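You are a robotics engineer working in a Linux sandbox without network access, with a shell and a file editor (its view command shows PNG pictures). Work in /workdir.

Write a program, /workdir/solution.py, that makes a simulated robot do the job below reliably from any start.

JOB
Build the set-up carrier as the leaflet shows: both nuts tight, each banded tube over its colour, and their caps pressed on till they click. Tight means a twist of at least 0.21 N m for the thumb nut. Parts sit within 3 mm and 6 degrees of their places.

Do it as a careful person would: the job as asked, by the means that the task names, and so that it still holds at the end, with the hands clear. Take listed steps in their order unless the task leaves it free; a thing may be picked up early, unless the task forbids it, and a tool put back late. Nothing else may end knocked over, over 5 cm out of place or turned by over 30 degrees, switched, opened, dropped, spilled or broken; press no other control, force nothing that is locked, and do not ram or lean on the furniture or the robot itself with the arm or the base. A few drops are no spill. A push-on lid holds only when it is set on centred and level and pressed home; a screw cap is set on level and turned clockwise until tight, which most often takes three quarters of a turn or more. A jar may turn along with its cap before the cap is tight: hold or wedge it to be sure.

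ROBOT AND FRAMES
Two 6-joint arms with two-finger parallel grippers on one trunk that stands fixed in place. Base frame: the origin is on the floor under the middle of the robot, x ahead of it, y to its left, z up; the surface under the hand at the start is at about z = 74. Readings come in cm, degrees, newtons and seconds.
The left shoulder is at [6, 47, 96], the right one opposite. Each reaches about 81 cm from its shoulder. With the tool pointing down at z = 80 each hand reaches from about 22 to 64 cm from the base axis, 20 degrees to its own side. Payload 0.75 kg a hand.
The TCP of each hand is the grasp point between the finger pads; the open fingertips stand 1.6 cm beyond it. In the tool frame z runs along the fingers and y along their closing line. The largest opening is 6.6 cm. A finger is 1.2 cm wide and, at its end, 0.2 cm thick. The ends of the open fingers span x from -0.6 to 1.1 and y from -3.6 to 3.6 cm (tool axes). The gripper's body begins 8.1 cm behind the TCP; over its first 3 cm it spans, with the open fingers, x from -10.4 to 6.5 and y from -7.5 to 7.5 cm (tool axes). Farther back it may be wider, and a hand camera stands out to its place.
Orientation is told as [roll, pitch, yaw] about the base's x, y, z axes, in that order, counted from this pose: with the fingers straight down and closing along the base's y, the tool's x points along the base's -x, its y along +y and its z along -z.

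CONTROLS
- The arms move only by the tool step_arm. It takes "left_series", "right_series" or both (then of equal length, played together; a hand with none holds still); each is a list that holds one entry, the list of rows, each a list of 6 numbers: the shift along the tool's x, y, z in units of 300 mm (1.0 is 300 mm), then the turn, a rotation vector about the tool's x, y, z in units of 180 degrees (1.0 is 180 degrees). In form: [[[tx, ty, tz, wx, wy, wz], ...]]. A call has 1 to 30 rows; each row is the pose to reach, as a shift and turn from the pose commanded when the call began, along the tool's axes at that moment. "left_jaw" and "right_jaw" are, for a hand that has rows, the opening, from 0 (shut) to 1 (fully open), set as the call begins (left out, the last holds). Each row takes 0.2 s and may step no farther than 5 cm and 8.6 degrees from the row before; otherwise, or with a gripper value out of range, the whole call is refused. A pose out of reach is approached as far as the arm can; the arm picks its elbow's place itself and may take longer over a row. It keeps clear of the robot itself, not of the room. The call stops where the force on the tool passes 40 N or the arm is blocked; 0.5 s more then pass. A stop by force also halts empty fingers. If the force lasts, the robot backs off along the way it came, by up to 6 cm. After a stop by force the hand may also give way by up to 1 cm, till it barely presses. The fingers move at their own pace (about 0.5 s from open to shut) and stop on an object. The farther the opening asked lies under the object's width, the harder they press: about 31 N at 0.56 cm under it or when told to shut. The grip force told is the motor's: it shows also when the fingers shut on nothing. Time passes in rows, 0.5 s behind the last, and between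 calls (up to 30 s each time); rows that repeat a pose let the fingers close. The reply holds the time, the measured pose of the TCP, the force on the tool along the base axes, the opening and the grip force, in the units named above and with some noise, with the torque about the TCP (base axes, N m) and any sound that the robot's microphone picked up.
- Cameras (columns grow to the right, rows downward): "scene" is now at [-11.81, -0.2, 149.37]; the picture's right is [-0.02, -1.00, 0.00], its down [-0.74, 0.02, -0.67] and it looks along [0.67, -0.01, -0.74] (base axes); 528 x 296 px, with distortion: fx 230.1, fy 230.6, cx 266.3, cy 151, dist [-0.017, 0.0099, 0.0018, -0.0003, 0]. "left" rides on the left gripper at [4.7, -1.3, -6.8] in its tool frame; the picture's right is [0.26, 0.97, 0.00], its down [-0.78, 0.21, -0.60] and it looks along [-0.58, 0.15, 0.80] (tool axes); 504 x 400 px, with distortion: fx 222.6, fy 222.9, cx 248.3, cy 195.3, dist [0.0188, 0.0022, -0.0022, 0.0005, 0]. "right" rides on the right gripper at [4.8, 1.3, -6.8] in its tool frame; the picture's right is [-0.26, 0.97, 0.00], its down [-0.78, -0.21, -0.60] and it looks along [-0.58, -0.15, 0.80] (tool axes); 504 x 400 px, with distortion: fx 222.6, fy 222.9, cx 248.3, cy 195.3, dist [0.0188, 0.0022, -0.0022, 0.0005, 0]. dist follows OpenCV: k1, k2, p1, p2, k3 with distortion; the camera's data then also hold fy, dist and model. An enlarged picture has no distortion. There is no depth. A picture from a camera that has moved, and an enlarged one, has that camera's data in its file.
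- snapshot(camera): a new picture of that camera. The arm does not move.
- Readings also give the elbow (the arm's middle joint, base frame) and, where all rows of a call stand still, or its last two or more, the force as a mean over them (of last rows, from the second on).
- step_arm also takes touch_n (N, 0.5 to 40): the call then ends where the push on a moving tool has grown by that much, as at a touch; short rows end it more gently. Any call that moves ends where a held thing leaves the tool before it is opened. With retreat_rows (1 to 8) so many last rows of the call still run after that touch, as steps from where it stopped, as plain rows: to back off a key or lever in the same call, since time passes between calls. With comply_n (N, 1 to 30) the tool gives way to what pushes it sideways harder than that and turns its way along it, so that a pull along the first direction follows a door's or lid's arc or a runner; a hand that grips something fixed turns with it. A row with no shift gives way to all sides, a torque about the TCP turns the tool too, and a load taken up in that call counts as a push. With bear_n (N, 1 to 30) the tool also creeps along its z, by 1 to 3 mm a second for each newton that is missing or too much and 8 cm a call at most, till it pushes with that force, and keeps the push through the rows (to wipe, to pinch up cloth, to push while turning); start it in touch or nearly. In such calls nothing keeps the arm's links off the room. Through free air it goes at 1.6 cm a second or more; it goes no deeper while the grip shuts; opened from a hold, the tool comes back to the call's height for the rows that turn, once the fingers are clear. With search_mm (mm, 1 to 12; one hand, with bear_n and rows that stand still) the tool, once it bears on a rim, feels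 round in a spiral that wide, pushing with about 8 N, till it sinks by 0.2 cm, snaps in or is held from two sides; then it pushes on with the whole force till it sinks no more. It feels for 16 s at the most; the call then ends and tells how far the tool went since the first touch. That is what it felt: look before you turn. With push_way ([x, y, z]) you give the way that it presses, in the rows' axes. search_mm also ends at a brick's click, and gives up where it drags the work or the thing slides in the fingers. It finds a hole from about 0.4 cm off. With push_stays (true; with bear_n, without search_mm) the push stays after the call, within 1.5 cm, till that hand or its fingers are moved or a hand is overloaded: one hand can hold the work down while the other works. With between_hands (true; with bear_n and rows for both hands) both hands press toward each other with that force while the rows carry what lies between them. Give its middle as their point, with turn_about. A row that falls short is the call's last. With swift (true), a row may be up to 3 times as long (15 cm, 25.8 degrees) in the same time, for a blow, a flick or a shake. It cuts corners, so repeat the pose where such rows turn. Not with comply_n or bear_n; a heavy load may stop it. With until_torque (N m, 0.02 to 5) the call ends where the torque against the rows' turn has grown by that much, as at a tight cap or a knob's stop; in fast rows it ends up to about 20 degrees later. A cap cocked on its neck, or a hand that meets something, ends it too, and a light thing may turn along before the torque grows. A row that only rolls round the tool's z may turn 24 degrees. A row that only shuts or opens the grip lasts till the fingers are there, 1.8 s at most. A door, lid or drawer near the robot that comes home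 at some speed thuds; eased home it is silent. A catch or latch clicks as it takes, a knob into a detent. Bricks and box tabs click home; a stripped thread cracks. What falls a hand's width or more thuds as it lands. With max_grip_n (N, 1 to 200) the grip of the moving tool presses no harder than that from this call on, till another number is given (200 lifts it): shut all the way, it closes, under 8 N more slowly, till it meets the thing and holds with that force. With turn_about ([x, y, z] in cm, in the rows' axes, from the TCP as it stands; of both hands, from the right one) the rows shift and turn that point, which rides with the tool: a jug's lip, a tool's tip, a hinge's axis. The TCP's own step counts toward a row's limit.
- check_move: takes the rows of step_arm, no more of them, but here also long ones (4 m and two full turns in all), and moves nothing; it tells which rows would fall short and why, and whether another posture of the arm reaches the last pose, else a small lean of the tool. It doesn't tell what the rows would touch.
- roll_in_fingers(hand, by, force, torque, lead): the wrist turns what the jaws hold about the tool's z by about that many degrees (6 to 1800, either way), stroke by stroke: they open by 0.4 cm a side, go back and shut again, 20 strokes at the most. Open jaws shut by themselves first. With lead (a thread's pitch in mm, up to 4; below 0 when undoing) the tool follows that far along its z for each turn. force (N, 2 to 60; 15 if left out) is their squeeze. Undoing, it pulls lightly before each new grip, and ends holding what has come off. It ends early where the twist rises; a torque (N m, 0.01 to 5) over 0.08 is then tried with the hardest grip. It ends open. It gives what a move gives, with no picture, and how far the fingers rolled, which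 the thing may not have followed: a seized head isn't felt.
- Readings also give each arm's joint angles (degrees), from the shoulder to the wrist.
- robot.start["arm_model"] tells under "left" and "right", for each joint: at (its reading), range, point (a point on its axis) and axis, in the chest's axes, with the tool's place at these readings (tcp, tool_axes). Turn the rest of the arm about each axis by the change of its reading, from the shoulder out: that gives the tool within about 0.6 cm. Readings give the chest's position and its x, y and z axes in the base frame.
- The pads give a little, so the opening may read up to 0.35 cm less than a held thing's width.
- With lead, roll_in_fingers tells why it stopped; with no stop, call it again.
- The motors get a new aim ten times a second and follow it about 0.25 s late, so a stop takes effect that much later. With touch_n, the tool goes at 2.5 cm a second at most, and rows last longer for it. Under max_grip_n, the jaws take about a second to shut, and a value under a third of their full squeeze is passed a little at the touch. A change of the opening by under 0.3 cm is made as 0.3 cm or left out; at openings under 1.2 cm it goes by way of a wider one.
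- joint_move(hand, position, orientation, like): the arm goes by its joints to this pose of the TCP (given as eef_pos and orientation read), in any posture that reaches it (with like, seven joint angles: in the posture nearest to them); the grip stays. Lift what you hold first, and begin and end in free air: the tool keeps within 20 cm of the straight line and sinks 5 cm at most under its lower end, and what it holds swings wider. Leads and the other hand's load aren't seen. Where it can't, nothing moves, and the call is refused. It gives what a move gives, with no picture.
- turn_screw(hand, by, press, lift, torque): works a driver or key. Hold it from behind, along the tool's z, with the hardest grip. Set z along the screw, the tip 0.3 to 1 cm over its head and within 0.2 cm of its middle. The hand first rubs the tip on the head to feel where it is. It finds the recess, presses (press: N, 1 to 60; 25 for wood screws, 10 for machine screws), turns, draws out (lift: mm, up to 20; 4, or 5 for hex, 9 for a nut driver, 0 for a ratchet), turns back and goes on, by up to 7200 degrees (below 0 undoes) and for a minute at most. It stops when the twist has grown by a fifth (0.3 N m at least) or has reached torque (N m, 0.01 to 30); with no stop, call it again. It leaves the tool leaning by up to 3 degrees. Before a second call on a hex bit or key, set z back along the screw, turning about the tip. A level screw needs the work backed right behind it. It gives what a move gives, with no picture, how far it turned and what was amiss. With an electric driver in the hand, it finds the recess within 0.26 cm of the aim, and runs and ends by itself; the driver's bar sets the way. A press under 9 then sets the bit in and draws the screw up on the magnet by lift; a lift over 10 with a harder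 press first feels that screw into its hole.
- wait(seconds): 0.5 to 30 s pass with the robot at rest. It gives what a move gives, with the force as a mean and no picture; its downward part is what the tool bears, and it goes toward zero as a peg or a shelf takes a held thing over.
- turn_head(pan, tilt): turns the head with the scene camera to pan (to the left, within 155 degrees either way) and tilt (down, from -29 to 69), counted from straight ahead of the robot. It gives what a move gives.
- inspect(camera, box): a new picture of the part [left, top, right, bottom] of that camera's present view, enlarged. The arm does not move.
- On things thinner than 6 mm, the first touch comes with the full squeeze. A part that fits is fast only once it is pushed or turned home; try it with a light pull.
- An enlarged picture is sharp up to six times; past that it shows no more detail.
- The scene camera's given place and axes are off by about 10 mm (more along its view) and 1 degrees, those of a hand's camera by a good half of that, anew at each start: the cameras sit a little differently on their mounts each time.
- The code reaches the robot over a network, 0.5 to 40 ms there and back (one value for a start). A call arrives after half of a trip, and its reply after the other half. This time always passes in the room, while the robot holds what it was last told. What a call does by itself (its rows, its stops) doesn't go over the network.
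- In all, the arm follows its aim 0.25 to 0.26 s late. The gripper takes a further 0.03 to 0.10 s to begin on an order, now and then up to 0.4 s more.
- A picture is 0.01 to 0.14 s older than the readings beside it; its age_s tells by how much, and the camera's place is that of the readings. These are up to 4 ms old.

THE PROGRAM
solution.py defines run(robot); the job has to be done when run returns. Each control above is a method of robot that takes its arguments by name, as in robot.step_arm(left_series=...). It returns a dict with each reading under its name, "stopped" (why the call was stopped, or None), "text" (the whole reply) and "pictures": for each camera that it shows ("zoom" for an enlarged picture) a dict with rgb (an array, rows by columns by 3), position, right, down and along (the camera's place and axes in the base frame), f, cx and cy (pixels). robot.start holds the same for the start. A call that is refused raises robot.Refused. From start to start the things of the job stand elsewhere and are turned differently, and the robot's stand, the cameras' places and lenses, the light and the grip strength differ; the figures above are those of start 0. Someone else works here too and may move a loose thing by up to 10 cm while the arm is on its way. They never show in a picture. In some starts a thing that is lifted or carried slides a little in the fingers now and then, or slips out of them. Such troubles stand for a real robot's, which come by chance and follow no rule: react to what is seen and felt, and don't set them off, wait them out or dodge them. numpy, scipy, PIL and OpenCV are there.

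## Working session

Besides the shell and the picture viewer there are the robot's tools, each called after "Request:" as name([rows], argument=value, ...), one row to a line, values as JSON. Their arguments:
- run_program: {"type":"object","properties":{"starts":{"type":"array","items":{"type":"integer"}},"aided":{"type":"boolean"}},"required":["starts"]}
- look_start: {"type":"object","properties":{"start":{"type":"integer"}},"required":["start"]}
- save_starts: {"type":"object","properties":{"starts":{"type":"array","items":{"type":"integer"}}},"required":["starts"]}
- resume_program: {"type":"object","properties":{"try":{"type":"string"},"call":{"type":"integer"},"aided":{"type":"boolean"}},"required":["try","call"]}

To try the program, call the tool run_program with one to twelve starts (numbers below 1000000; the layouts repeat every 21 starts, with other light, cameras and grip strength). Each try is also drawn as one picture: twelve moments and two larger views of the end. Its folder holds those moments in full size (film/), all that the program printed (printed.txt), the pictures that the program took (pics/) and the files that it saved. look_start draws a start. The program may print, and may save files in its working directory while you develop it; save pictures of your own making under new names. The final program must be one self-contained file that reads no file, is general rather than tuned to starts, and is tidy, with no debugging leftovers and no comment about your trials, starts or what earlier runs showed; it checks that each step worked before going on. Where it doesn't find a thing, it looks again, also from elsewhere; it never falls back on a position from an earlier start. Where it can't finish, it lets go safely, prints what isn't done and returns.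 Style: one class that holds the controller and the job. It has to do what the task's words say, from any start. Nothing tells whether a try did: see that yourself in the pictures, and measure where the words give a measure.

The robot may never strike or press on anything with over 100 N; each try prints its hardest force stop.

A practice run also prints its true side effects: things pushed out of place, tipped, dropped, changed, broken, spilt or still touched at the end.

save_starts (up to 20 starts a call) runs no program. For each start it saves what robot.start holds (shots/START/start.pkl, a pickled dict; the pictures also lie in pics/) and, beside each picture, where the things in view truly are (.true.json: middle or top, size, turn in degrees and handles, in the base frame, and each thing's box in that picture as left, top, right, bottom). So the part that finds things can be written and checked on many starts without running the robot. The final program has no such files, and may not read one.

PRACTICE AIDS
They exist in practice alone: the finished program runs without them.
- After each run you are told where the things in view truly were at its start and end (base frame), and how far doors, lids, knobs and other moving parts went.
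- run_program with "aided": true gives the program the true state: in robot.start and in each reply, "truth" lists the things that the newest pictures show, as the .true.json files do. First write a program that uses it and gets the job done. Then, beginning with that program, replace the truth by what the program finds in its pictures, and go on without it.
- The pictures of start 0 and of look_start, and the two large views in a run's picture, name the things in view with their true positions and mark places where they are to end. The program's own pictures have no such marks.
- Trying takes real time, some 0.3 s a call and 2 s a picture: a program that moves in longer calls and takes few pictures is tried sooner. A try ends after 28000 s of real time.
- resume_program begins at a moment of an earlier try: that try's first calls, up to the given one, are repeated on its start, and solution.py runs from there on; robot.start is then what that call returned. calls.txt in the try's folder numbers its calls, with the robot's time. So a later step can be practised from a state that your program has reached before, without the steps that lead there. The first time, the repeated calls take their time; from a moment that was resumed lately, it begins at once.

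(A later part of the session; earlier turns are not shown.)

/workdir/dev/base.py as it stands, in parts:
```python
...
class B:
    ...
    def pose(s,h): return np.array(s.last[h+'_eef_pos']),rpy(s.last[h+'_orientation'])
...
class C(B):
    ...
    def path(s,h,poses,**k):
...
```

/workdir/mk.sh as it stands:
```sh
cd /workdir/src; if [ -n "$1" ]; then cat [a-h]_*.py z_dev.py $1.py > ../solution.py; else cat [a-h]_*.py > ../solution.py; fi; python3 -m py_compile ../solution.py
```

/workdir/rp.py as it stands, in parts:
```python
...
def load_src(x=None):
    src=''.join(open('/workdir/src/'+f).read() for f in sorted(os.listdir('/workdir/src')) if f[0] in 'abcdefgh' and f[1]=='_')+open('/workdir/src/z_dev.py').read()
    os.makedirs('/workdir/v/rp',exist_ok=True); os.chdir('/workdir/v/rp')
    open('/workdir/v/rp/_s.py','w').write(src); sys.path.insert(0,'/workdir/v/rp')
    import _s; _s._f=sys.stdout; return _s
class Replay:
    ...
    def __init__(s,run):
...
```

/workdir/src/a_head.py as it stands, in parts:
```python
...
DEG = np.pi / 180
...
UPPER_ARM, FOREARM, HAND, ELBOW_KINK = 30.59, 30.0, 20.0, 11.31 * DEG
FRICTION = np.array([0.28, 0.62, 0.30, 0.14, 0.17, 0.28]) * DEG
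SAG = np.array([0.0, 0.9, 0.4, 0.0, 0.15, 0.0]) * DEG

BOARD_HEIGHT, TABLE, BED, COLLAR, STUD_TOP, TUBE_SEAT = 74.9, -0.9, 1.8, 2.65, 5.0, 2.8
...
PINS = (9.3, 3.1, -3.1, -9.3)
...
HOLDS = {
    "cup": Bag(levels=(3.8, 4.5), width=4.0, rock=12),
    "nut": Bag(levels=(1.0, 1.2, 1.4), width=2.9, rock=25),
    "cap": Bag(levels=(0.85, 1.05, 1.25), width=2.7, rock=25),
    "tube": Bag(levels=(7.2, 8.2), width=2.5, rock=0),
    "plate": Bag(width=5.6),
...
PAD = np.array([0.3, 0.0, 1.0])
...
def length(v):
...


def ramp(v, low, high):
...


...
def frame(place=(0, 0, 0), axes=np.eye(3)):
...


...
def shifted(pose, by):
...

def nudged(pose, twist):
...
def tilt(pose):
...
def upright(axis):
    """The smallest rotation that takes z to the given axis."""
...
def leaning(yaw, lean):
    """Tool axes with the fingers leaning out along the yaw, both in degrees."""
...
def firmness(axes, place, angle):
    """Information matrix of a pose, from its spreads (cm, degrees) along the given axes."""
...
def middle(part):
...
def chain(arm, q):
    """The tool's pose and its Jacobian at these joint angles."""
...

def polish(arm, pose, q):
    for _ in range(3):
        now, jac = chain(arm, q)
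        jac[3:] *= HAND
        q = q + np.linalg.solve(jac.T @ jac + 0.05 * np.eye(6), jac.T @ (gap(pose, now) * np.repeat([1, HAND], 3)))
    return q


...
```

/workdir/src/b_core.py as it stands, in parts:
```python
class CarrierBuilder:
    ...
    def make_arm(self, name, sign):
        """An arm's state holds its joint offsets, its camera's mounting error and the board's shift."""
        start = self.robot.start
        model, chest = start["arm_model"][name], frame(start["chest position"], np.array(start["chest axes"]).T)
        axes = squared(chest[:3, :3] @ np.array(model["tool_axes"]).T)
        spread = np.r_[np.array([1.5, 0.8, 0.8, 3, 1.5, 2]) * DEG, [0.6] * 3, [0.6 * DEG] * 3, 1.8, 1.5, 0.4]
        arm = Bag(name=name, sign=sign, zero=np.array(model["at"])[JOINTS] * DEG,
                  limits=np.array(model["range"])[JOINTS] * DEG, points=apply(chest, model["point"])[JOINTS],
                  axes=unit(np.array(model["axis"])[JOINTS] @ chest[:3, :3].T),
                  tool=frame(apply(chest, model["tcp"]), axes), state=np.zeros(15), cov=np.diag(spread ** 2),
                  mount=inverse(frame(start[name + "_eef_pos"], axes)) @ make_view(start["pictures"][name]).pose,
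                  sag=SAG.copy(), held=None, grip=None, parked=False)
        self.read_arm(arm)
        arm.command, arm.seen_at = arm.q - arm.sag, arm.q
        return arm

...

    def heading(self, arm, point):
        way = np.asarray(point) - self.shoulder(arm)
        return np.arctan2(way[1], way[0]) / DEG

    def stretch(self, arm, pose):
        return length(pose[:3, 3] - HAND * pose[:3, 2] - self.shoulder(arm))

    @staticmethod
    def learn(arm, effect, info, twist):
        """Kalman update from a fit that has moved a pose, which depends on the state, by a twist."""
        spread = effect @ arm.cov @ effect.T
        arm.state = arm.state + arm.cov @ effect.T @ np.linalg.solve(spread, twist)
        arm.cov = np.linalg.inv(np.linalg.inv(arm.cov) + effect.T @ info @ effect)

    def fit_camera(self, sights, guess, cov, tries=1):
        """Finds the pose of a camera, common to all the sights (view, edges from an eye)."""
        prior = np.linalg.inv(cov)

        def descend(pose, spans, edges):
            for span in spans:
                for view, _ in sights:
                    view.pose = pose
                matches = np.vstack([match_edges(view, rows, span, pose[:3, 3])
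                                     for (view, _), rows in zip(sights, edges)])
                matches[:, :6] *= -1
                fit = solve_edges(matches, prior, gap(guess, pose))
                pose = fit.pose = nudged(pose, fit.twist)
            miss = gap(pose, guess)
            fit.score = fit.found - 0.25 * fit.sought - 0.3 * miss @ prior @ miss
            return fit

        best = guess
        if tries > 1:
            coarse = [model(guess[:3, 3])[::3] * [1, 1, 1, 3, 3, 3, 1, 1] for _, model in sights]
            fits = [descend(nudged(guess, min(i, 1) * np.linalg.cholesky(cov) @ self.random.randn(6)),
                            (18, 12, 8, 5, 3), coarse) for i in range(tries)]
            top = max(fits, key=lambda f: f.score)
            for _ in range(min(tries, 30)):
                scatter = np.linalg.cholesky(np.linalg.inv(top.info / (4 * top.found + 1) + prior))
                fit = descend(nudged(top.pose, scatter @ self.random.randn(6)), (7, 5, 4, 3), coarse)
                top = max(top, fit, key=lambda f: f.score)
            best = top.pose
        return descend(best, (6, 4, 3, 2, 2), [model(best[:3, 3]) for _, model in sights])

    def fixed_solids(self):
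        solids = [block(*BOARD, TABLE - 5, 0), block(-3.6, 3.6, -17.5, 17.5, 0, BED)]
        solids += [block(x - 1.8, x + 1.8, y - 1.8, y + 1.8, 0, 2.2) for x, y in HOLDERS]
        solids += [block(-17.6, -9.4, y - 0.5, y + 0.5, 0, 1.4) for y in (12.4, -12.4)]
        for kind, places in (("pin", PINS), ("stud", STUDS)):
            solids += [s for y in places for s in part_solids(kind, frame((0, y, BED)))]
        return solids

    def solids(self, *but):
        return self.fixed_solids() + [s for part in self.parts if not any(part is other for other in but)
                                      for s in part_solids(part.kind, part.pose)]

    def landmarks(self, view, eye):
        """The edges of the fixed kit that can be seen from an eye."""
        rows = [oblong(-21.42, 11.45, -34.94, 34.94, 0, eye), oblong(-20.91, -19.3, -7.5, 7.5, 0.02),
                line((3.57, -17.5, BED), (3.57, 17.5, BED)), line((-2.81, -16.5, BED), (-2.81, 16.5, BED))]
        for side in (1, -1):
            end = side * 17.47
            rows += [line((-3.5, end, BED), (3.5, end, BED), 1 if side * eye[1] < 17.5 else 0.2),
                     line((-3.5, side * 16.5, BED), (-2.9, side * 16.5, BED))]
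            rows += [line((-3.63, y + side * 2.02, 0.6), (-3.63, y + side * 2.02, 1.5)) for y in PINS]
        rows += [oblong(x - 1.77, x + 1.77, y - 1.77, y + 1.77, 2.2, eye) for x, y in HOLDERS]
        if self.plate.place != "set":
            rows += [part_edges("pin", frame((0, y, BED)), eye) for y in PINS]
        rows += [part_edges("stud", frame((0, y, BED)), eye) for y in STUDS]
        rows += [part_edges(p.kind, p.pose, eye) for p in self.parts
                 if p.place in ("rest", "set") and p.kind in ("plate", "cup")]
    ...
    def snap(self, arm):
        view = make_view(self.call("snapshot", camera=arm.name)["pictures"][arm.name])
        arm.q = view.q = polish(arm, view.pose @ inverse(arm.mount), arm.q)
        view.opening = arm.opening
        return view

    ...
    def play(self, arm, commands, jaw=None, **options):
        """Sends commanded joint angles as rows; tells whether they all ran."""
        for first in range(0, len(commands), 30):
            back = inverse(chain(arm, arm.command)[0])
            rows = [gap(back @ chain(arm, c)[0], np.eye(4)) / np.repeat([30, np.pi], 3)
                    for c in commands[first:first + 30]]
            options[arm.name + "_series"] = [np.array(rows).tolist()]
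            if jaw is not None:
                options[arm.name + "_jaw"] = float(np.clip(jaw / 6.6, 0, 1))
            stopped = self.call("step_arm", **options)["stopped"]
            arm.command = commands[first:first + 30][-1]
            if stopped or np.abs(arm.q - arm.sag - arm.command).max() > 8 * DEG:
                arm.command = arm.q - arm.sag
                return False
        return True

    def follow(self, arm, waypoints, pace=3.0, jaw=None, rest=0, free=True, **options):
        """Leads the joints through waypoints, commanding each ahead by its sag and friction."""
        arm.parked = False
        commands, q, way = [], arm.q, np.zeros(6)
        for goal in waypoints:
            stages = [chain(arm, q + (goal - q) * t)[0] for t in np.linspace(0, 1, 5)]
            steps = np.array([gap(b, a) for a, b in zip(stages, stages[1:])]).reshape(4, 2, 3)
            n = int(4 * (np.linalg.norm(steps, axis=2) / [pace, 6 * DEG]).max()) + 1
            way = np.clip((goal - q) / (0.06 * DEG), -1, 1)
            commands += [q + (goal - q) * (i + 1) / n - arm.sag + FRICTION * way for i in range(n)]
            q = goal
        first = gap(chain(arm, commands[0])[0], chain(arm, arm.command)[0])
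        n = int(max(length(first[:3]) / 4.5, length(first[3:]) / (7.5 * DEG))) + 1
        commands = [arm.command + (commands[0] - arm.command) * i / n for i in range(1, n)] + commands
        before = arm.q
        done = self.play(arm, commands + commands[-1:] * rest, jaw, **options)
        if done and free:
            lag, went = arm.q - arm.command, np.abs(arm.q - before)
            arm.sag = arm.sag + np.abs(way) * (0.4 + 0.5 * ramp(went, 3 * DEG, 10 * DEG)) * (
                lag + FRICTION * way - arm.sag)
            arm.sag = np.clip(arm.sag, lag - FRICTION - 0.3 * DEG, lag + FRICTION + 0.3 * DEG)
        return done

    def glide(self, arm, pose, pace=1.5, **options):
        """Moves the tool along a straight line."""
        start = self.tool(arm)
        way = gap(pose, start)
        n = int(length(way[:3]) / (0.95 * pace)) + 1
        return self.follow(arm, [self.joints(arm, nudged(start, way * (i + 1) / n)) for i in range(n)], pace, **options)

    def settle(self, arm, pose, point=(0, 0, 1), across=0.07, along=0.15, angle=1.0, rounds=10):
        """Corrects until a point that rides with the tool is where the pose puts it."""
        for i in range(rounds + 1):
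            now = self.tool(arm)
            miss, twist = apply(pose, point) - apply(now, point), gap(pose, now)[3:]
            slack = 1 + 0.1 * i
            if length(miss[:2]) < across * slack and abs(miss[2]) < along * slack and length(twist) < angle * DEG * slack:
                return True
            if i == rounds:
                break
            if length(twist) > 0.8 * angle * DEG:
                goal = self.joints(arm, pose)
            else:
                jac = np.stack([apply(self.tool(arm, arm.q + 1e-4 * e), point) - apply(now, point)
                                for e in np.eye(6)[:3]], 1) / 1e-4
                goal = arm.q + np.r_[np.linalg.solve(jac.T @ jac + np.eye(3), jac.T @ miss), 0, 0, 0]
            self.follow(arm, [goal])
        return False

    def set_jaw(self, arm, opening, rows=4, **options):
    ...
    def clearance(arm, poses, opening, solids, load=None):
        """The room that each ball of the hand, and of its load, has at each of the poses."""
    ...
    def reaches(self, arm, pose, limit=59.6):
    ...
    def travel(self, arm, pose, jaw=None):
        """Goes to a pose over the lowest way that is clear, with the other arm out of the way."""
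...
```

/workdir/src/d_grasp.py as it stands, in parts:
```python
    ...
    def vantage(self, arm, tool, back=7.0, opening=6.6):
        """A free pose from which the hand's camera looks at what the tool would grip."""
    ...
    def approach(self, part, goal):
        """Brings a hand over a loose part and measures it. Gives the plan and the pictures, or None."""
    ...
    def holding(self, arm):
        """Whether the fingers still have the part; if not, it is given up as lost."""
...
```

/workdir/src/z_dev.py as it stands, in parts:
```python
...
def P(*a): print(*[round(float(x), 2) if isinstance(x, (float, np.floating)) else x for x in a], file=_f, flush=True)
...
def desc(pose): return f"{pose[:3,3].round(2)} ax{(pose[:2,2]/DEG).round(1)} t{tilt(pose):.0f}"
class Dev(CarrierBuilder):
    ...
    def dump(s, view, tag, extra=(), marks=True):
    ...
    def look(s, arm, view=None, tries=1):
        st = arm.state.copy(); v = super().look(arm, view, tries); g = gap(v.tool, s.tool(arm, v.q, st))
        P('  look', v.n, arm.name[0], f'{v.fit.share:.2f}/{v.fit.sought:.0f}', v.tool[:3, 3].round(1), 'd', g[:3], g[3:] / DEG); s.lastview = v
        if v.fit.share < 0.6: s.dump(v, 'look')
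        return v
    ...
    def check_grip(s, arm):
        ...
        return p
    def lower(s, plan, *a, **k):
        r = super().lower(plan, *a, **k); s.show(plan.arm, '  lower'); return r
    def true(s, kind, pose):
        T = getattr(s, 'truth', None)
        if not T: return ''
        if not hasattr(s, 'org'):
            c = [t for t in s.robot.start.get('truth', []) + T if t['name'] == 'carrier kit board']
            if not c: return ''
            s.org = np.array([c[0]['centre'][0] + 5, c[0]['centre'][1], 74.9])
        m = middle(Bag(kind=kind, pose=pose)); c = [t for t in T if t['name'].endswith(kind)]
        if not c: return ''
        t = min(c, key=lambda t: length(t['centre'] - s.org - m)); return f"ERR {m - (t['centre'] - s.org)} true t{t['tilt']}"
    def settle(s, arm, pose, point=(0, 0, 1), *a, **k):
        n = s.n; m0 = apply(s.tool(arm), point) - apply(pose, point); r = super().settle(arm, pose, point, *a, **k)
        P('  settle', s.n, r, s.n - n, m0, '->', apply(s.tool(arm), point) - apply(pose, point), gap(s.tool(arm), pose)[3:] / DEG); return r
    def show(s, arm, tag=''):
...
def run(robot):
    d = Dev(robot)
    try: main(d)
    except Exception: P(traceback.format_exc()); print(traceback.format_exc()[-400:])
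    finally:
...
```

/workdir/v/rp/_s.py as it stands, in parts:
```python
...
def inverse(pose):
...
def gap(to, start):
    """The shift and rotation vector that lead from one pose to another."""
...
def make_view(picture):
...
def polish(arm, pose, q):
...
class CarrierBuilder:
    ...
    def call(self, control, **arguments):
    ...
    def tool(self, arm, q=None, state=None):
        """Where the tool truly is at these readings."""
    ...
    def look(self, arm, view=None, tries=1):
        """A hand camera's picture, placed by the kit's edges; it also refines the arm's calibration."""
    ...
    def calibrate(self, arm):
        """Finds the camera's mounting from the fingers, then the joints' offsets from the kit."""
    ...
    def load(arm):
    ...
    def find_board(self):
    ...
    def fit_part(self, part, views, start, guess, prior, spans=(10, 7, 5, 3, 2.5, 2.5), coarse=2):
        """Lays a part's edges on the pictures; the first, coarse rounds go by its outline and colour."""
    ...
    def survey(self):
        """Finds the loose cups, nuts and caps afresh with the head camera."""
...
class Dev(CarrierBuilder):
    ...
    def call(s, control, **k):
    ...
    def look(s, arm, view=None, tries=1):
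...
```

View /workdir/v/a.png

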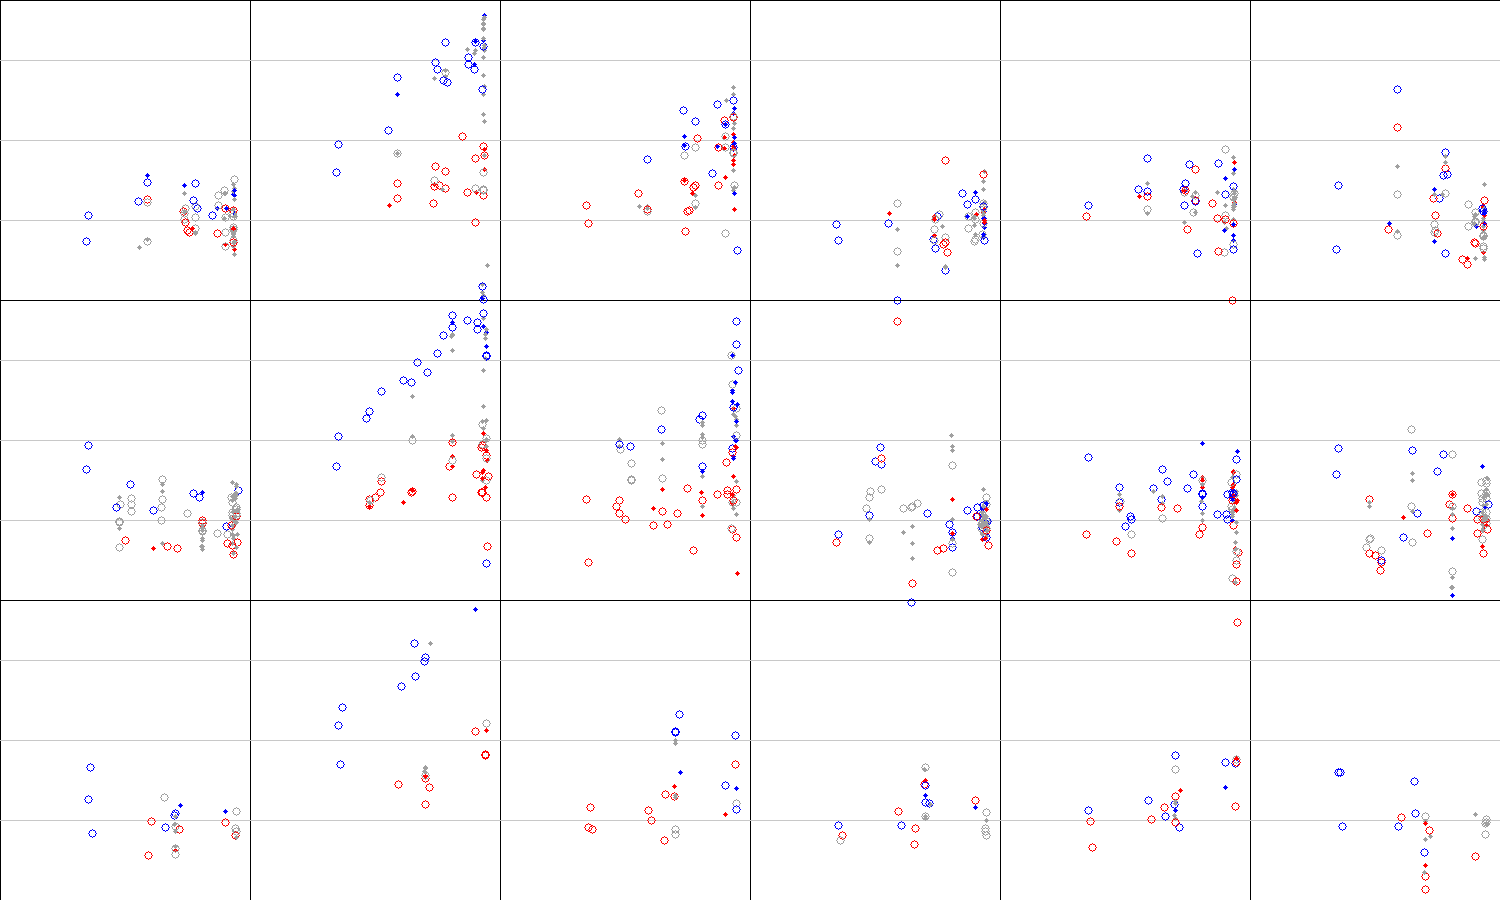

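```bash
cd /workdir && python3 - <<'EOF'
import pickle,numpy as np
np.set_printoptions(suppress=True,precision=2,linewidth=200)
M=pickle.load(open('v/mv.pkl','rb')); D=np.pi/180
for st in (0,6):
  L=pickle.load(open(f'runs/011_start{st}/log.pkl','rb'))
  def raw(n,a):
    while 'left_eef_pos' not in L[n][2]: n-=1
    return np.array(L[n][2][a+'_joint angles'])[[0,1,3,4,5,6]]
  for o in M:
    if o['st']==st and np.abs(o['c']-o['c0']).max()<1e-9: print(st,o['n'],raw(o['n'],o['arm'])-raw(o['n']-1,o['arm']))
  if st==0:
    for o in M:
      if o['st']==0 and 70<o['n']<92: print(o['n'],'dc',(o['c']-o['c0'])/D,'dq',raw(o['n'],o['arm'])-raw(o['n']-1,o['arm']),'lag',raw(o['n'],o['arm'])-o['c']/D)
EOF
```

```text
0 40 [ 0.1  0.1 -0.1 -0.2 -0.1  0.1]
0 53 [ 0.   0.   0.   0.1 -0.2 -0.2]
0 66 [ 0.1 -0.1  0.   0.4 -0.1 -0.5]
0 94 [ 0.   0.3  0.  -0.4 -0.2  0.1]
0 106 [ 0.   0.   0.   0.4  0.  -0.1]
0 118 [ 0.   0.  -0.1  0.   0.1  0. ]
0 130 [ 0.1  0.  -0.1 -0.4 -0.1  0.2]
0 143 [ 0.2  0.5  0.  -0.6 -0.2  0.4]
71 dc [-0.73  1.59 -1.35 -0.14  0.02  0.25] dq [-0.8  1.3 -0.9 -0.2 -0.1 -0.2] lag [ 0.09  0.59  1.39  0.1   0.11 -0.33]
72 dc [ 0.83 -0.    0.08 -0.12 -0.28 -0.33] dq [ 0.3  0.1  0.1 -0.1 -0.3  0. ] lag [-0.44  0.69  1.42  0.12  0.09  0.  ]
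73 dc [ 0.14 -1.35  0.81 -0.25 -0.25  0.28] dq [ 0.2  0.   0.4  0.1 -0.1  0. ] lag [-0.38  2.04  1.01  0.46  0.24 -0.27]
74 dc [ 0.04 -0.07 -0.61  0.25 -0.09 -0.31] dq [ 0.3 -0.1  0.2 -0.4 -0.5 -0.1] lag [-0.12  2.01  1.82 -0.19 -0.17 -0.06]
75 dc [-0.72 -0.22  1.    0.51 -0.62  0.65] dq [-0.3 -0.1  0.1  0.8 -0.3  0.3] lag [ 0.3   2.13  0.92  0.1   0.15 -0.41]
77 dc [ 0.11 -0.15  0.25 -0.07 -0.01 -0.32] dq [0.  0.  0.  0.2 0.  0.1] lag [0.19 2.28 0.67 0.37 0.16 0.01]
78 dc [-0.18 -0.12  0.19  0.25 -0.14  0.06] dq [-0.1  0.   0.   0.2  0.4 -0.2] lag [ 0.27  2.4   0.48  0.32  0.7  -0.25]
79 dc [-0.08  0.2  -0.77 -0.02  0.46  0.02] dq [ 0.   0.  -0.4 -0.3  0.1  0. ] lag [ 0.36  2.2   0.84  0.04  0.34 -0.27]
80 dc [ 0.47  0.22  0.55 -0.27 -0.04 -0.05] dq [ 0.  -0.1  0.6 -0.3 -0.5  0.1] lag [-0.11  1.88  0.89  0.01 -0.12 -0.12]
81 dc [ 0.19 -0.54  0.3  -0.12 -0.47 -0.09] dq [ 0.2  0.   0.3 -0.1  0.1  0.1] lag [-0.1   2.43  0.89  0.03  0.45  0.07]
82 dc [-0.51 -0.05 -0.71 -0.21  0.1   0.16] dq [ 0.   0.  -0.3 -0.4  0.   0.2] lag [ 0.41  2.47  1.3  -0.16  0.35  0.1 ]
84 dc [ 0.6   0.04  0.41 -0.32  0.2   0.19] dq [ 0.   0.   0.  -0.4  0.   0.2] lag [-0.19  2.43  0.89 -0.23  0.15  0.12]
85 dc [ 0.11 -0.06  0.12 -0.44 -0.15  0.32] dq [ 0.1  0.  -0.1 -0.1  0.2  0.1] lag [-0.19  2.49  0.68  0.11  0.5  -0.1 ]
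87 dc [ 0.04  0.13 -0.36 -0.05  0.41  0.  ] dq [ 0.  -0.1  0.   0.   0.   0. ] lag [-0.23  2.26  1.04  0.16  0.08 -0.1 ]
88 dc [ 0.04  0.94 -0.47 -0.11 -0.28  0.11] dq [ 0.1  0.   0.  -0.2 -0.6  0.3] lag [-0.16  1.32  1.51  0.06 -0.24  0.09]
89 dc [-0.83  0.21 -0.05  1.4   0.26 -0.99] dq [-0.4  0.  -0.4  1.5  0.5 -1.2] lag [ 0.27  1.12  1.16  0.17  0.01 -0.13]
90 dc [ 0.59 -0.45  0.65 -0.1  -0.06  0.18] dq [ 0.   0.   0.  -0.4  0.   0.4] lag [-0.32  1.57  0.51 -0.13  0.07  0.09]
91 dc [ 0.1   0.02  0.16 -0.33 -0.01  0.27] dq [ 0.1  0.   0.4  0.2  0.1 -0.1] lag [-0.32  1.55  0.74  0.4   0.19 -0.27]
6 38 [-0.1  0.   0.  -0.3 -0.2  0.1]
6 58 [ 0.   0.   0.4  0.1 -0.2  0. ]
6 71 [ 0.  -0.1  0.2  0.5 -0.2 -0.7]
6 85 [ 0.   0.4  0.1  0.3 -0.1  0. ]
6 102 [ 0.   0.   0.2  0.  -0.7  0. ]
6 119 [ 0.   0.4 -0.1 -0.9  0.2  0.7]
6 130 [-0.2  0.1 -0.1  0.7  0.  -0.6]
6 146 [ 0.   0.   1.2  0.  -1.1 -0.3]
```

```bash
cd /workdir && cat > dev/t4.py <<'EOF'
import sys; sys.path.insert(0,'/workdir')
from rp import *
S=load_src(); S._f=open('/dev/null','w'); D=S.DEG
for st in (0,6):
  for mode in ('pic','read','joints'):
    r=Replay(f'011_start{st}'); d=S.Dev(r); d.dump=lambda *a,**k:None
    def snap(arm):
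        view=S.make_view(d.call('snapshot',camera=arm.name)['pictures'][arm.name]); view.n=d.n
        view.q=S.polish(arm,view.pose@S.inverse(arm.mount),arm.q) if mode=='pic' else arm.q if mode=='read' else np.array(d.reading[arm.name+'_joint angles'])[S.JOINTS]*D
        view.opening=arm.opening; return view
    d.snap=snap
    d.find_board()
    for a in d.arms[::-1]:
        d.travel=lambda arm,*x,**k: [d.call('step_arm') for _ in iter(lambda: r.log[r.i+1][0]=='step_arm',False)]
        d.calibrate(a)
    G=[]
    while r.i+1<len(r.log):
        c,k,_=r.log[r.i+1]
        if c=='snapshot' and k['camera']!='scene':
            a=d.left if k['camera']=='left' else d.right; s0=a.state.copy(); v=d.look(a)
            if v.fit.sought>150: G.append(S.gap(v.tool,d.tool(a,v.q,s0))[:3])
        else: d.call(c)
    print(st,mode,np.sqrt(np.mean(np.square(G),0)).round(3).tolist(),np.abs(G).max(0),len(G))
EOF
python3 dev/t4.py
```

```text
0 pic [0.039, 0.03, 0.026] [0.09 0.06 0.07] 19
0 read [0.026, 0.026, 0.023] [0.06 0.08 0.05] 19
0 joints [0.053, 0.033, 0.047] [0.15 0.08 0.1 ] 19
6 pic [0.032, 0.018, 0.03] [0.09 0.05 0.1 ] 22
6 read [0.033, 0.031, 0.031] [0.1  0.12 0.11] 22
6 joints [0.035, 0.045, 0.047] [0.1  0.12 0.1 ] 22
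```

```bash
cd /workdir && python3 - <<'EOF'
p='src/a_head.py'; s=open(p).read()
s=s.replace('''FRICTION = np.array([0.28, 0.62, 0.30, 0.14, 0.17, 0.28]) * DEG
SAG = np.array([0.0, 0.9, 0.4, 0.0, 0.15, 0.0]) * DEG
''','')
s=s.replace('''def polish(arm''','''def lag(q, way=0.0):
    """How far joints that came this way rest beyond their command, by sag and friction."""
    reach = UPPER_ARM * np.sin(q[1] + ELBOW_KINK) + FOREARM * np.sin(q[1] + q[2])
    sag, friction = [0, 0.0265 * reach, 0.012 * reach, 0, 0.25, 0], [0.22, 0.0155 * reach, 0.3, 0.08, 0.1, 0.15]
    return (np.array(sag) - np.array(friction) * way) * DEG


def polish(arm''')
open(p,'w').write(s)

p='src/b_core.py'; s=open(p).read()
s=s.replace("sag=SAG.copy(), held","moves=0, held").replace("arm.q - arm.sag, arm.q","arm.q - lag(arm.q), arm.q")
s=s.replace('''        arm.q = view.q = polish(arm, view.pose @ inverse(arm.mount), arm.q)
        view.opening = arm.opening
''','''        view.q, view.opening = arm.q, arm.opening
''')
s=s.replace('''            if stopped or np.abs(arm.q - arm.sag - arm.command).max() > 8 * DEG:
                arm.command = arm.q - arm.sag
''','''            if stopped or np.abs(arm.q - lag(arm.q) - arm.command).max() > 12 * DEG:
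                arm.command, arm.moves = arm.q - lag(arm.q), 0
''')
old=s[s.index("            commands += [q + (goal - q) * (i + 1) / n - arm.sag"):s.index("    def glide(")]
new='''            commands += [stage - lag(stage, way) for stage in np.linspace(q, goal, n + 1)[1:]]
            q = goal
        first = gap(chain(arm, commands[0])[0], chain(arm, arm.command)[0])
        n = int(max(length(first[:3]) / 4.5, length(first[3:]) / (7.5 * DEG))) + 1
        commands = [arm.command + (commands[0] - arm.command) * i / n for i in range(1, n)] + commands
        done = self.play(arm, commands + commands[-1:] * rest, jaw, **options)
        if done and free:
            arm.moves += 1
            arm.command = arm.command + max(0.35, 1 / arm.moves) * np.abs(way) * (arm.q - q)
        return done

'''
s=s.replace(old,new)
s=s.replace("across=0.07, along=0.15","across=0.1, along=0.15")
open(p,'w').write(s)

p='src/d_grasp.py'; s=open(p).read()
s=s[:s.index("    @staticmethod\n    def tool_for")]+'''    @staticmethod
    def tool_for(plan, rise=0.0, offset=np.zeros(6)):
        """The tool's pose that brings the held part over its goal; a round part may turn about its axis."""
        grip, like, goal = plan.arm.grip, plan.leave[:3, :3], shifted(nudged(plan.goal, offset), Z * rise)
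        if plan.arm.held.kind == "plate":
            return goal @ inverse(grip)
        axes = upright(goal[:3, 2]) @ upright(like @ grip[:3, 2]).T @ like
        return frame(goal[:3, 3] - axes @ grip[:3, 3], axes)

    def align(self, plan, rise, across=0.1, angle=1.0):
        """Carries the held part to just over its goal and lines it up; tells whether it is there."""
        arm = plan.arm
        self.travel(arm, self.tool_for(plan, rise + 1.2))
        for first in (True, False, False, False):
            before = arm.held.pose
            if not self.check_grip(arm):
                return False
            if not first and length(gap(arm.held.pose, before)[:3]) < 0.12:
                break
            self.settle(arm, self.tool_for(plan, rise), arm.grip[:3, 3], across, 0.25, angle, 6)
        return self.holding(arm)

    def lower(self, plan, stop=0.0, patience=7):
        """Feels the held part down to its goal, steering it back to the middle where it catches.
        Tells how far over the goal it has stopped."""
        arm, offset, stuck = plan.arm, np.zeros(6), 0
        lowest = above = arm.held.pose[2, 3] - plan.goal[2, 3]
        while stuck < patience and above > stop + 0.12:
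            circle = 0.12 * (stuck > 2) * np.r_[np.cos(2.1 * stuck), np.sin(2.1 * stuck), 0, 0, 0, 0]
            aim = max(above - 0.55, stop - 0.1) - 0.06 * stuck
            self.glide(arm, self.tool_for(plan, aim, offset + circle), 0.5, free=False)
            if not self.holding(arm):
                break
            miss = gap(plan.goal, arm.held.pose) + circle
            offset[:2] = np.clip(offset[:2] + (0.7 if stuck else 0.4) * miss[:2], -0.6, 0.6)
            offset[5] = np.clip(offset[5] + 0.4 * miss[5], -DEG, DEG) * (arm.held.kind == "plate")
            above = -miss[2]
            stuck, lowest = (0, above) if above < lowest - 0.2 else (stuck + 1, lowest)
        return above

    def let_go(self, arm, opening, away):
        self.set_jaw(arm, opening)
        if arm.held:
            arm.held.place, arm.held.flat, arm.held = "loose", False, None
        self.glide(arm, shifted(self.tool(arm), away), 0.8)

    def seated(self, arm, part, goal, slack=0.25):
        """Looks whether a part that has been let go sits at its goal."""
        self.travel(arm, self.vantage(arm, self.tool(arm), 3), 6.6)
        fit = self.fit_part(part, [self.look(arm)], goal, goal, firmness(np.eye(3), (0.3, 0.3, 0.15), 3))
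        miss = gap(fit.pose, goal)
        part.pose, arm.fit = fit.pose, fit
        if fit.share > 0.5 and length(miss[:2]) < slack and abs(miss[2]) < slack and tilt(fit.pose) < 4:
            part.place, part.pose = "set", shifted(goal, miss[:3] * (1, 1, 0))
        return part.place == "set"
'''
open(p,'w').write(s)

p='src/z_dev.py'; s=open(p).read()
s=s.replace('''    def lower(s, plan, *a, **k):
        r = super().lower(plan, *a, **k); s.show(plan.arm, '  lower'); return r
''','''    def lower(s, plan, *a, **k):
        s.trace = []; r = super().lower(plan, *a, **k); P('  lower', ' '.join('(%.2f %.2f %.2f|%.0f)' % (*(p[:3, 3] - plan.goal[:3, 3]), f) for p, f in s.trace)); s.show(plan.arm, '   end'); return r
    trace = []
    def glide(s, arm, *a, **k):
        r = super().glide(arm, *a, **k)
        if arm.held: s.trace.append((arm.held.pose, arm.force[2]))
        return r
    def seated(s, arm, part, goal, *a, **k):
        r = super().seated(arm, part, goal, *a, **k); f = arm.fit; P(' SEATED', s.n, part.kind, r, desc(f.pose), f.score, f.share, s.true(part.kind, f.pose)); s.dump(s.lastview, 'seated', [(part.kind, f.pose)]); return r
    def save(s, **extra):
        pickle.dump(({k: v for k, v in s.__dict__.items() if k not in ('robot', 'lastview')}, extra), open(f'state{s.n}.pkl', 'wb')); P('SAVED', s.n)
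''')
s=s.replace("    d = Dev(robot)\n","""    if 'RESUME' in globals():
        d = Dev.__new__(Dev); st, extra = pickle.load(open('/workdir/runs/' + RESUME, 'rb')); d.__dict__.update(st); d.robot = robot; d.extra = extra
    else: d = Dev(robot)
""")
s=s.replace("        P('  look', v.n,","        if v.fit.share < 0.6 or length(g[:3]) > 0.15: P('  look', v.n,").replace("g[3:] / DEG); s.lastview = v","g[3:] / DEG)\n        s.lastview = v")
s=s.replace("        P('  settle', s.n, r,","        if not r or s.n - n > 4: P('  settle', s.n, r,").replace("[3:] / DEG); return r","[3:] / DEG)\n        return r")
open(p,'w').write(s)
EOF
cat > src/e_job.py <<'EOF'

    # ---- The job

    def choose(self, kind, goal):
        """The loose part of a kind that is easiest to bring to the goal."""
        if not any(p.kind == kind and p.place == "loose" for p in self.parts):
            self.survey()
        parts = [p for p in self.parts if p.kind == kind and p.place == "loose"]
        if not parts:
            raise RuntimeError(f"no further {kind} is to be found")
        nearest = min(parts, key=lambda p: length((middle(p) - goal[:3, 3])[:2]))
        if length((middle(nearest) - goal[:3, 3])[:2]) < 4.5:
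            return nearest
        return min(parts, key=lambda p: getattr(self.plan(p, goal), "cost", 99))

    def set_down(self, plan):
        arm, part = plan.arm, plan.arm.held
        if self.align(plan, 0.6, 0.25, 2):
            self.lower(plan, patience=2)
        self.let_go(arm, HOLDS[part.kind].width + 1.4, Z * 3)
        part.pose = frame(plan.goal[:3, 3] * (1, 1, 0))

    def bring(self, kind, goal, fit_in):
        for _ in range(10):
            part = self.choose(kind, goal)
            plan = self.approach(part, goal)
            if plan and self.take(part, plan):
                if not plan.final:
                    self.set_down(plan)
                elif fit_in(plan):
                    return
        raise RuntimeError(f"a {kind} does not go into its place")

    def fit_cup(self, plan):
        arm, cup = plan.arm, plan.arm.held
        if self.align(plan, 1.05):
            self.lower(plan)
        self.let_go(arm, 5.0, Z * 3)
        return cup.place != "lost" and self.seated(arm, cup, plan.goal)

    def plate_plan(self, goal):
        """How to carry the plate: across its width, near its middle, as low over the cups as the hand can go."""
        plans, solids = [], self.solids(self.plate)
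        drops = np.arange(0, 2.3, 0.25)
        for arm in self.arms:
            for off in (0, 1, 2, 3, -1.5):
                for lean in range(0, 40, 3):
                    axes = leaning(-90 * arm.sign, lean)
                    hold = frame((0, off * arm.sign, 0.3) - axes @ (0.3, 0, 0.6), axes)
                    take, leave = self.plate.pose @ hold, goal @ hold
                    if not all(self.reaches(arm, shifted(p, Z * z), 59.9) for p in (take, leave) for z in (0, 6)):
                        continue
                    free = self.clearance(arm, [take] + [shifted(leave, Z * z) for z in drops], 6.6, solids).min(1) > 0.05
                    if free[0] and free[-1]:
                        drop = drops[free[1:].argmax()]
                        cost = 0.5 * abs(off) + 2 * drop + lean / 30 + ramp(self.stretch(arm, leave), 56.5, 59.6) ** 2
                        plans.append(Bag(arm=arm, take=take, leave=leave, goal=goal, drop=drop, cost=cost))
        return min(plans, key=lambda p: p.cost, default=None)
EOF
cat > src/x3.py <<'EOF'
def main(d):
    d.find_board()
    for a in d.arms[::-1]: d.calibrate(a)
    d.survey()
    for y in PINS[::-1]: d.bring('cup',frame((0,y,BED)),d.fit_cup)
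    d.save()
    goal=frame((0,0,COLLAR)); plan=d.plate_plan(goal); a=plan.arm; pl=d.plate
    P('plate plan',a.name,plan.take[:3,3],180-tilt(plan.take),plan.drop,d.stretch(a,plan.leave))
    d.travel(a,shifted(plan.take,Z*2.2),6.6); d.look(a)
    d.settle(a,shifted(plan.take,Z*1.8),PAD,0.12,0.4,1,4); d.glide(a,plan.take,0.6); d.settle(a,plan.take,PAD,0.12,0.15,1,4)
    d.set_jaw(a,0,5); a.held,a.grip,pl.place=pl,inverse(d.tool(a))@pl.pose,'held'; d.check_grip(a); d.show(a)
    d.glide(a,shifted(d.tool(a),Z*2),0.6); d.show(a); d.check_grip(a)
    d.align(plan,5.05,0.1,0.5)
    P('above',d.lower(plan,plan.drop,10)); d.check_grip(a)
    d.let_go(a,6.6,Z*5.5); d.seated(a,pl,goal); d.save()
EOF
sh mk.sh x3
```

```text
(no output)
```

Request:
run_program(starts=[14,6,4], aided=true)

```text
start 14: the program ran to its end; ended at 220 s after 175 calls; force stops 0; side effects: none; picture: runs/012_start14/film.png
truly, at the start (base frame, cm): short yellow cup middle [59.2, -7.4, 77.6], turned -23.0 degrees; short yellow cup middle [27.7, 7.9, 77.6], turned -25.0 degrees; short yellow cup middle [46.0, 17.5, 77.6], turned -90.0 degrees; short yellow cup middle [37.1, 26.6, 77.6], turned 165.0 degrees; keeper plate middle [35.5, -6.0, 76.6], turned -90.0 degrees; blue-banded master tube middle [47.5, -29.5, 80.4], turned -90.0 degrees; white-banded master tube middle [55.5, -29.5, 80.4], turned -90.0 degrees; green-banded master tube middle [47.5, -36.5, 80.4], turned -90.0 degrees; orange-banded master tube middle [55.5, -36.5, 80.4], turned -90.0 degrees; thumb nut middle [33.7, 15.2, 75.7], turned 149.0 degrees; thumb nut middle [26.1, 25.2, 75.4], turned -113.0 degrees; small red cap middle [56.8, -25.5, 75.6], turned 5.0 degrees; small red cap middle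 [29.0, -25.0, 75.6], turned 74.0 degrees; small red cap middle [46.6, -41.8, 75.3], turned 54.0 degrees; small red cap middle [41.5, -38.6, 75.6], turned 47.0 degrees; carrier kit board middle [44.0, -6.0, 75.5], turned -90.0 degrees
truly, at the end (base frame, cm): short yellow cup middle [49.0, -9.1, 79.4], turned -3.0 degrees; short yellow cup middle [49.0, -15.3, 79.4], turned -57.0 degrees; short yellow cup middle [49.0, -2.9, 79.4], turned -102.0 degrees; short yellow cup middle [49.0, 3.3, 79.4], turned 152.0 degrees; keeper plate middle [48.8, -6.7, 82.5], turned -90.0 degrees; blue-banded master tube middle [47.5, -29.5, 80.4], turned -90.0 degrees; white-banded master tube middle [55.5, -29.5, 80.4], turned -90.0 degrees; green-banded master tube middle [47.5, -36.5, 80.4], turned -90.0 degrees; orange-banded master tube middle [55.5, -36.5, 80.4], turned -90.0 degrees; thumb nut middle [33.7, 15.2, 75.7], turned 150.0 degrees; thumb nut middle [26.1, 25.2, 75.4], turned -113.0 degrees; small red cap middle [56.8, -25.5, 75.6], turned 5.0 degrees; small red cap middle [29.0, -25.0, 75.6], turned 74.0 degrees; small red cap middle [46.6, -41.8, 75.3], turned 54.0 degrees; small red cap middle [41.5, -38.6, 75.6], turned 47.0 degrees; set-up carrier middle [49.0, -6.0, 77.4], turned -90.0 degrees
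truly, parts that move: brown mailer right front ear turns from 90 (shut) to 0 (open) degrees: -0 at the start, -0 to -0 on the way, -0 at the end

start 6: the program ran to its end; ended at 208 s after 158 calls; force stops 0; side effects: none; picture: runs/012_start6/film.png
truly, at the start (base frame, cm): short yellow cup middle [37.8, 21.6, 77.6], turned -137.0 degrees; short yellow cup middle [37.8, 38.9, 77.6], turned 69.0 degrees; short yellow cup middle [72.1, 39.2, 77.3], turned -91.0 degrees; short yellow cup middle [52.5, 32.5, 77.6], turned -74.0 degrees; keeper plate middle [45.5, 9.0, 76.6], turned -90.0 degrees; blue-banded master tube middle [57.5, -14.5, 80.4], turned -90.0 degrees; white-banded master tube middle [65.5, -14.5, 80.4], turned -90.0 degrees; green-banded master tube middle [57.5, -21.5, 80.4], turned -90.0 degrees; orange-banded master tube middle [65.5, -21.5, 80.4], turned -90.0 degrees; thumb nut middle [41.3, 31.6, 75.7], turned 144.0 degrees; thumb nut middle [55.8, 39.2, 75.7], turned -21.0 degrees; small red cap middle [39.2, 8.6, 75.6], turned 43.0 degrees; small red cap middle [38.2, -12.4, 75.6], turned 103.0 degrees; small red cap middle [46.7, -24.3, 75.6], turned 67.0 degrees; small red cap middle [40.7, -23.4, 75.6], turned -22.0 degrees; carrier kit board middle [54.0, 9.0, 75.5], turned -90.0 degrees
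truly, at the end (base frame, cm): short yellow cup middle [59.0, 12.1, 79.4], turned -131.0 degrees; short yellow cup middle [59.0, 18.3, 79.4], turned 55.0 degrees; short yellow cup middle [59.0, -0.3, 79.4], turned -126.0 degrees; short yellow cup middle [59.0, 5.9, 79.4], turned -94.0 degrees; keeper plate middle [59.1, 9.0, 77.8], turned -90.0 degrees; blue-banded master tube middle [57.5, -14.5, 80.4], turned -90.0 degrees; white-banded master tube middle [65.5, -14.5, 80.4], turned -90.0 degrees; green-banded master tube middle [57.5, -21.5, 80.4], turned -90.0 degrees; orange-banded master tube middle [65.5, -21.5, 80.4], turned -90.0 degrees; thumb nut middle [41.3, 31.6, 75.7], turned 144.0 degrees; thumb nut middle [55.8, 39.2, 75.7], turned -21.0 degrees; small red cap middle [39.2, 8.6, 75.6], turned 43.0 degrees; small red cap middle [38.2, -12.4, 75.6], turned 103.0 degrees; small red cap middle [46.7, -24.3, 75.6], turned 67.0 degrees; small red cap middle [40.7, -23.4, 75.6], turned -22.0 degrees; set-up carrier middle [59.0, 9.0, 77.4], turned -90.0 degrees
truly, parts that move: brown mailer right front ear turns from 90 (shut) to 0 (open) degrees: -0 at the start, -0 to -0 on the way, -0 at the end

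start 4: the program ran to its end; ended at 217 s after 164 calls; force stops 0; side effects: none; picture: runs/012_start4/film.png
truly, at the start (base frame, cm): short yellow cup middle [67.7, 30.5, 77.2], turned -95.0 degrees; short yellow cup middle [60.0, 30.0, 77.6], turned -90.0 degrees; short yellow cup middle [64.5, -5.1, 77.6], turned -76.0 degrees; short yellow cup middle [45.1, 32.7, 77.6], turned 103.0 degrees; keeper plate middle [40.5, -1.0, 76.6], turned -90.0 degrees; blue-banded master tube middle [52.5, -24.5, 80.4], turned -90.0 degrees; white-banded master tube middle [60.5, -24.5, 80.4], turned -90.0 degrees; green-banded master tube middle [52.5, -31.5, 80.4], turned -90.0 degrees; orange-banded master tube middle [60.5, -31.5, 80.4], turned -90.0 degrees; thumb nut middle [35.0, 28.3, 75.7], turned 61.0 degrees; thumb nut middle [52.2, 24.0, 75.7], turned 51.0 degrees; small red cap middle [33.1, 1.6, 75.6], turned 29.0 degrees; small red cap middle [31.8, -36.8, 75.2], turned -65.0 degrees; small red cap middle [31.8, -6.0, 75.3], turned -120.0 degrees; small red cap middle [65.2, -14.1, 75.6], turned -84.0 degrees; black hose plug middle [60.6, -63.1, 74.7], turned -90.0 degrees
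truly, at the end (base frame, cm): short yellow cup middle [54.0, -4.1, 79.4], turned -109.0 degrees; short yellow cup middle [54.0, 2.1, 79.4], turned -116.0 degrees; short yellow cup middle [54.0, -10.3, 79.4], turned -89.0 degrees; short yellow cup middle [54.0, 8.3, 79.4], turned 84.0 degrees; keeper plate middle [53.9, -1.1, 77.8], turned -90.0 degrees; blue-banded master tube middle [52.5, -24.5, 80.4], turned -90.0 degrees; white-banded master tube middle [60.5, -24.5, 80.4], turned -90.0 degrees; green-banded master tube middle [52.5, -31.5, 80.4], turned -90.0 degrees; orange-banded master tube middle [60.5, -31.5, 80.4], turned -90.0 degrees; thumb nut middle [35.0, 28.3, 75.7], turned 61.0 degrees; thumb nut middle [52.2, 24.0, 75.7], turned 51.0 degrees; small red cap middle [33.1, 1.6, 75.6], turned 29.0 degrees; small red cap middle [31.8, -36.8, 75.2], turned -65.0 degrees; small red cap middle [31.8, -6.0, 75.3], turned -120.0 degrees; small red cap middle [65.2, -14.1, 75.6], turned -84.0 degrees; set-up carrier middle [54.0, -1.0, 77.4], turned -90.0 degrees
truly, parts that move: brown mailer right front ear turns from 90 (shut) to 0 (open) degrees: -0 at the start, -0 to -0 on the way, -0 at the end
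```

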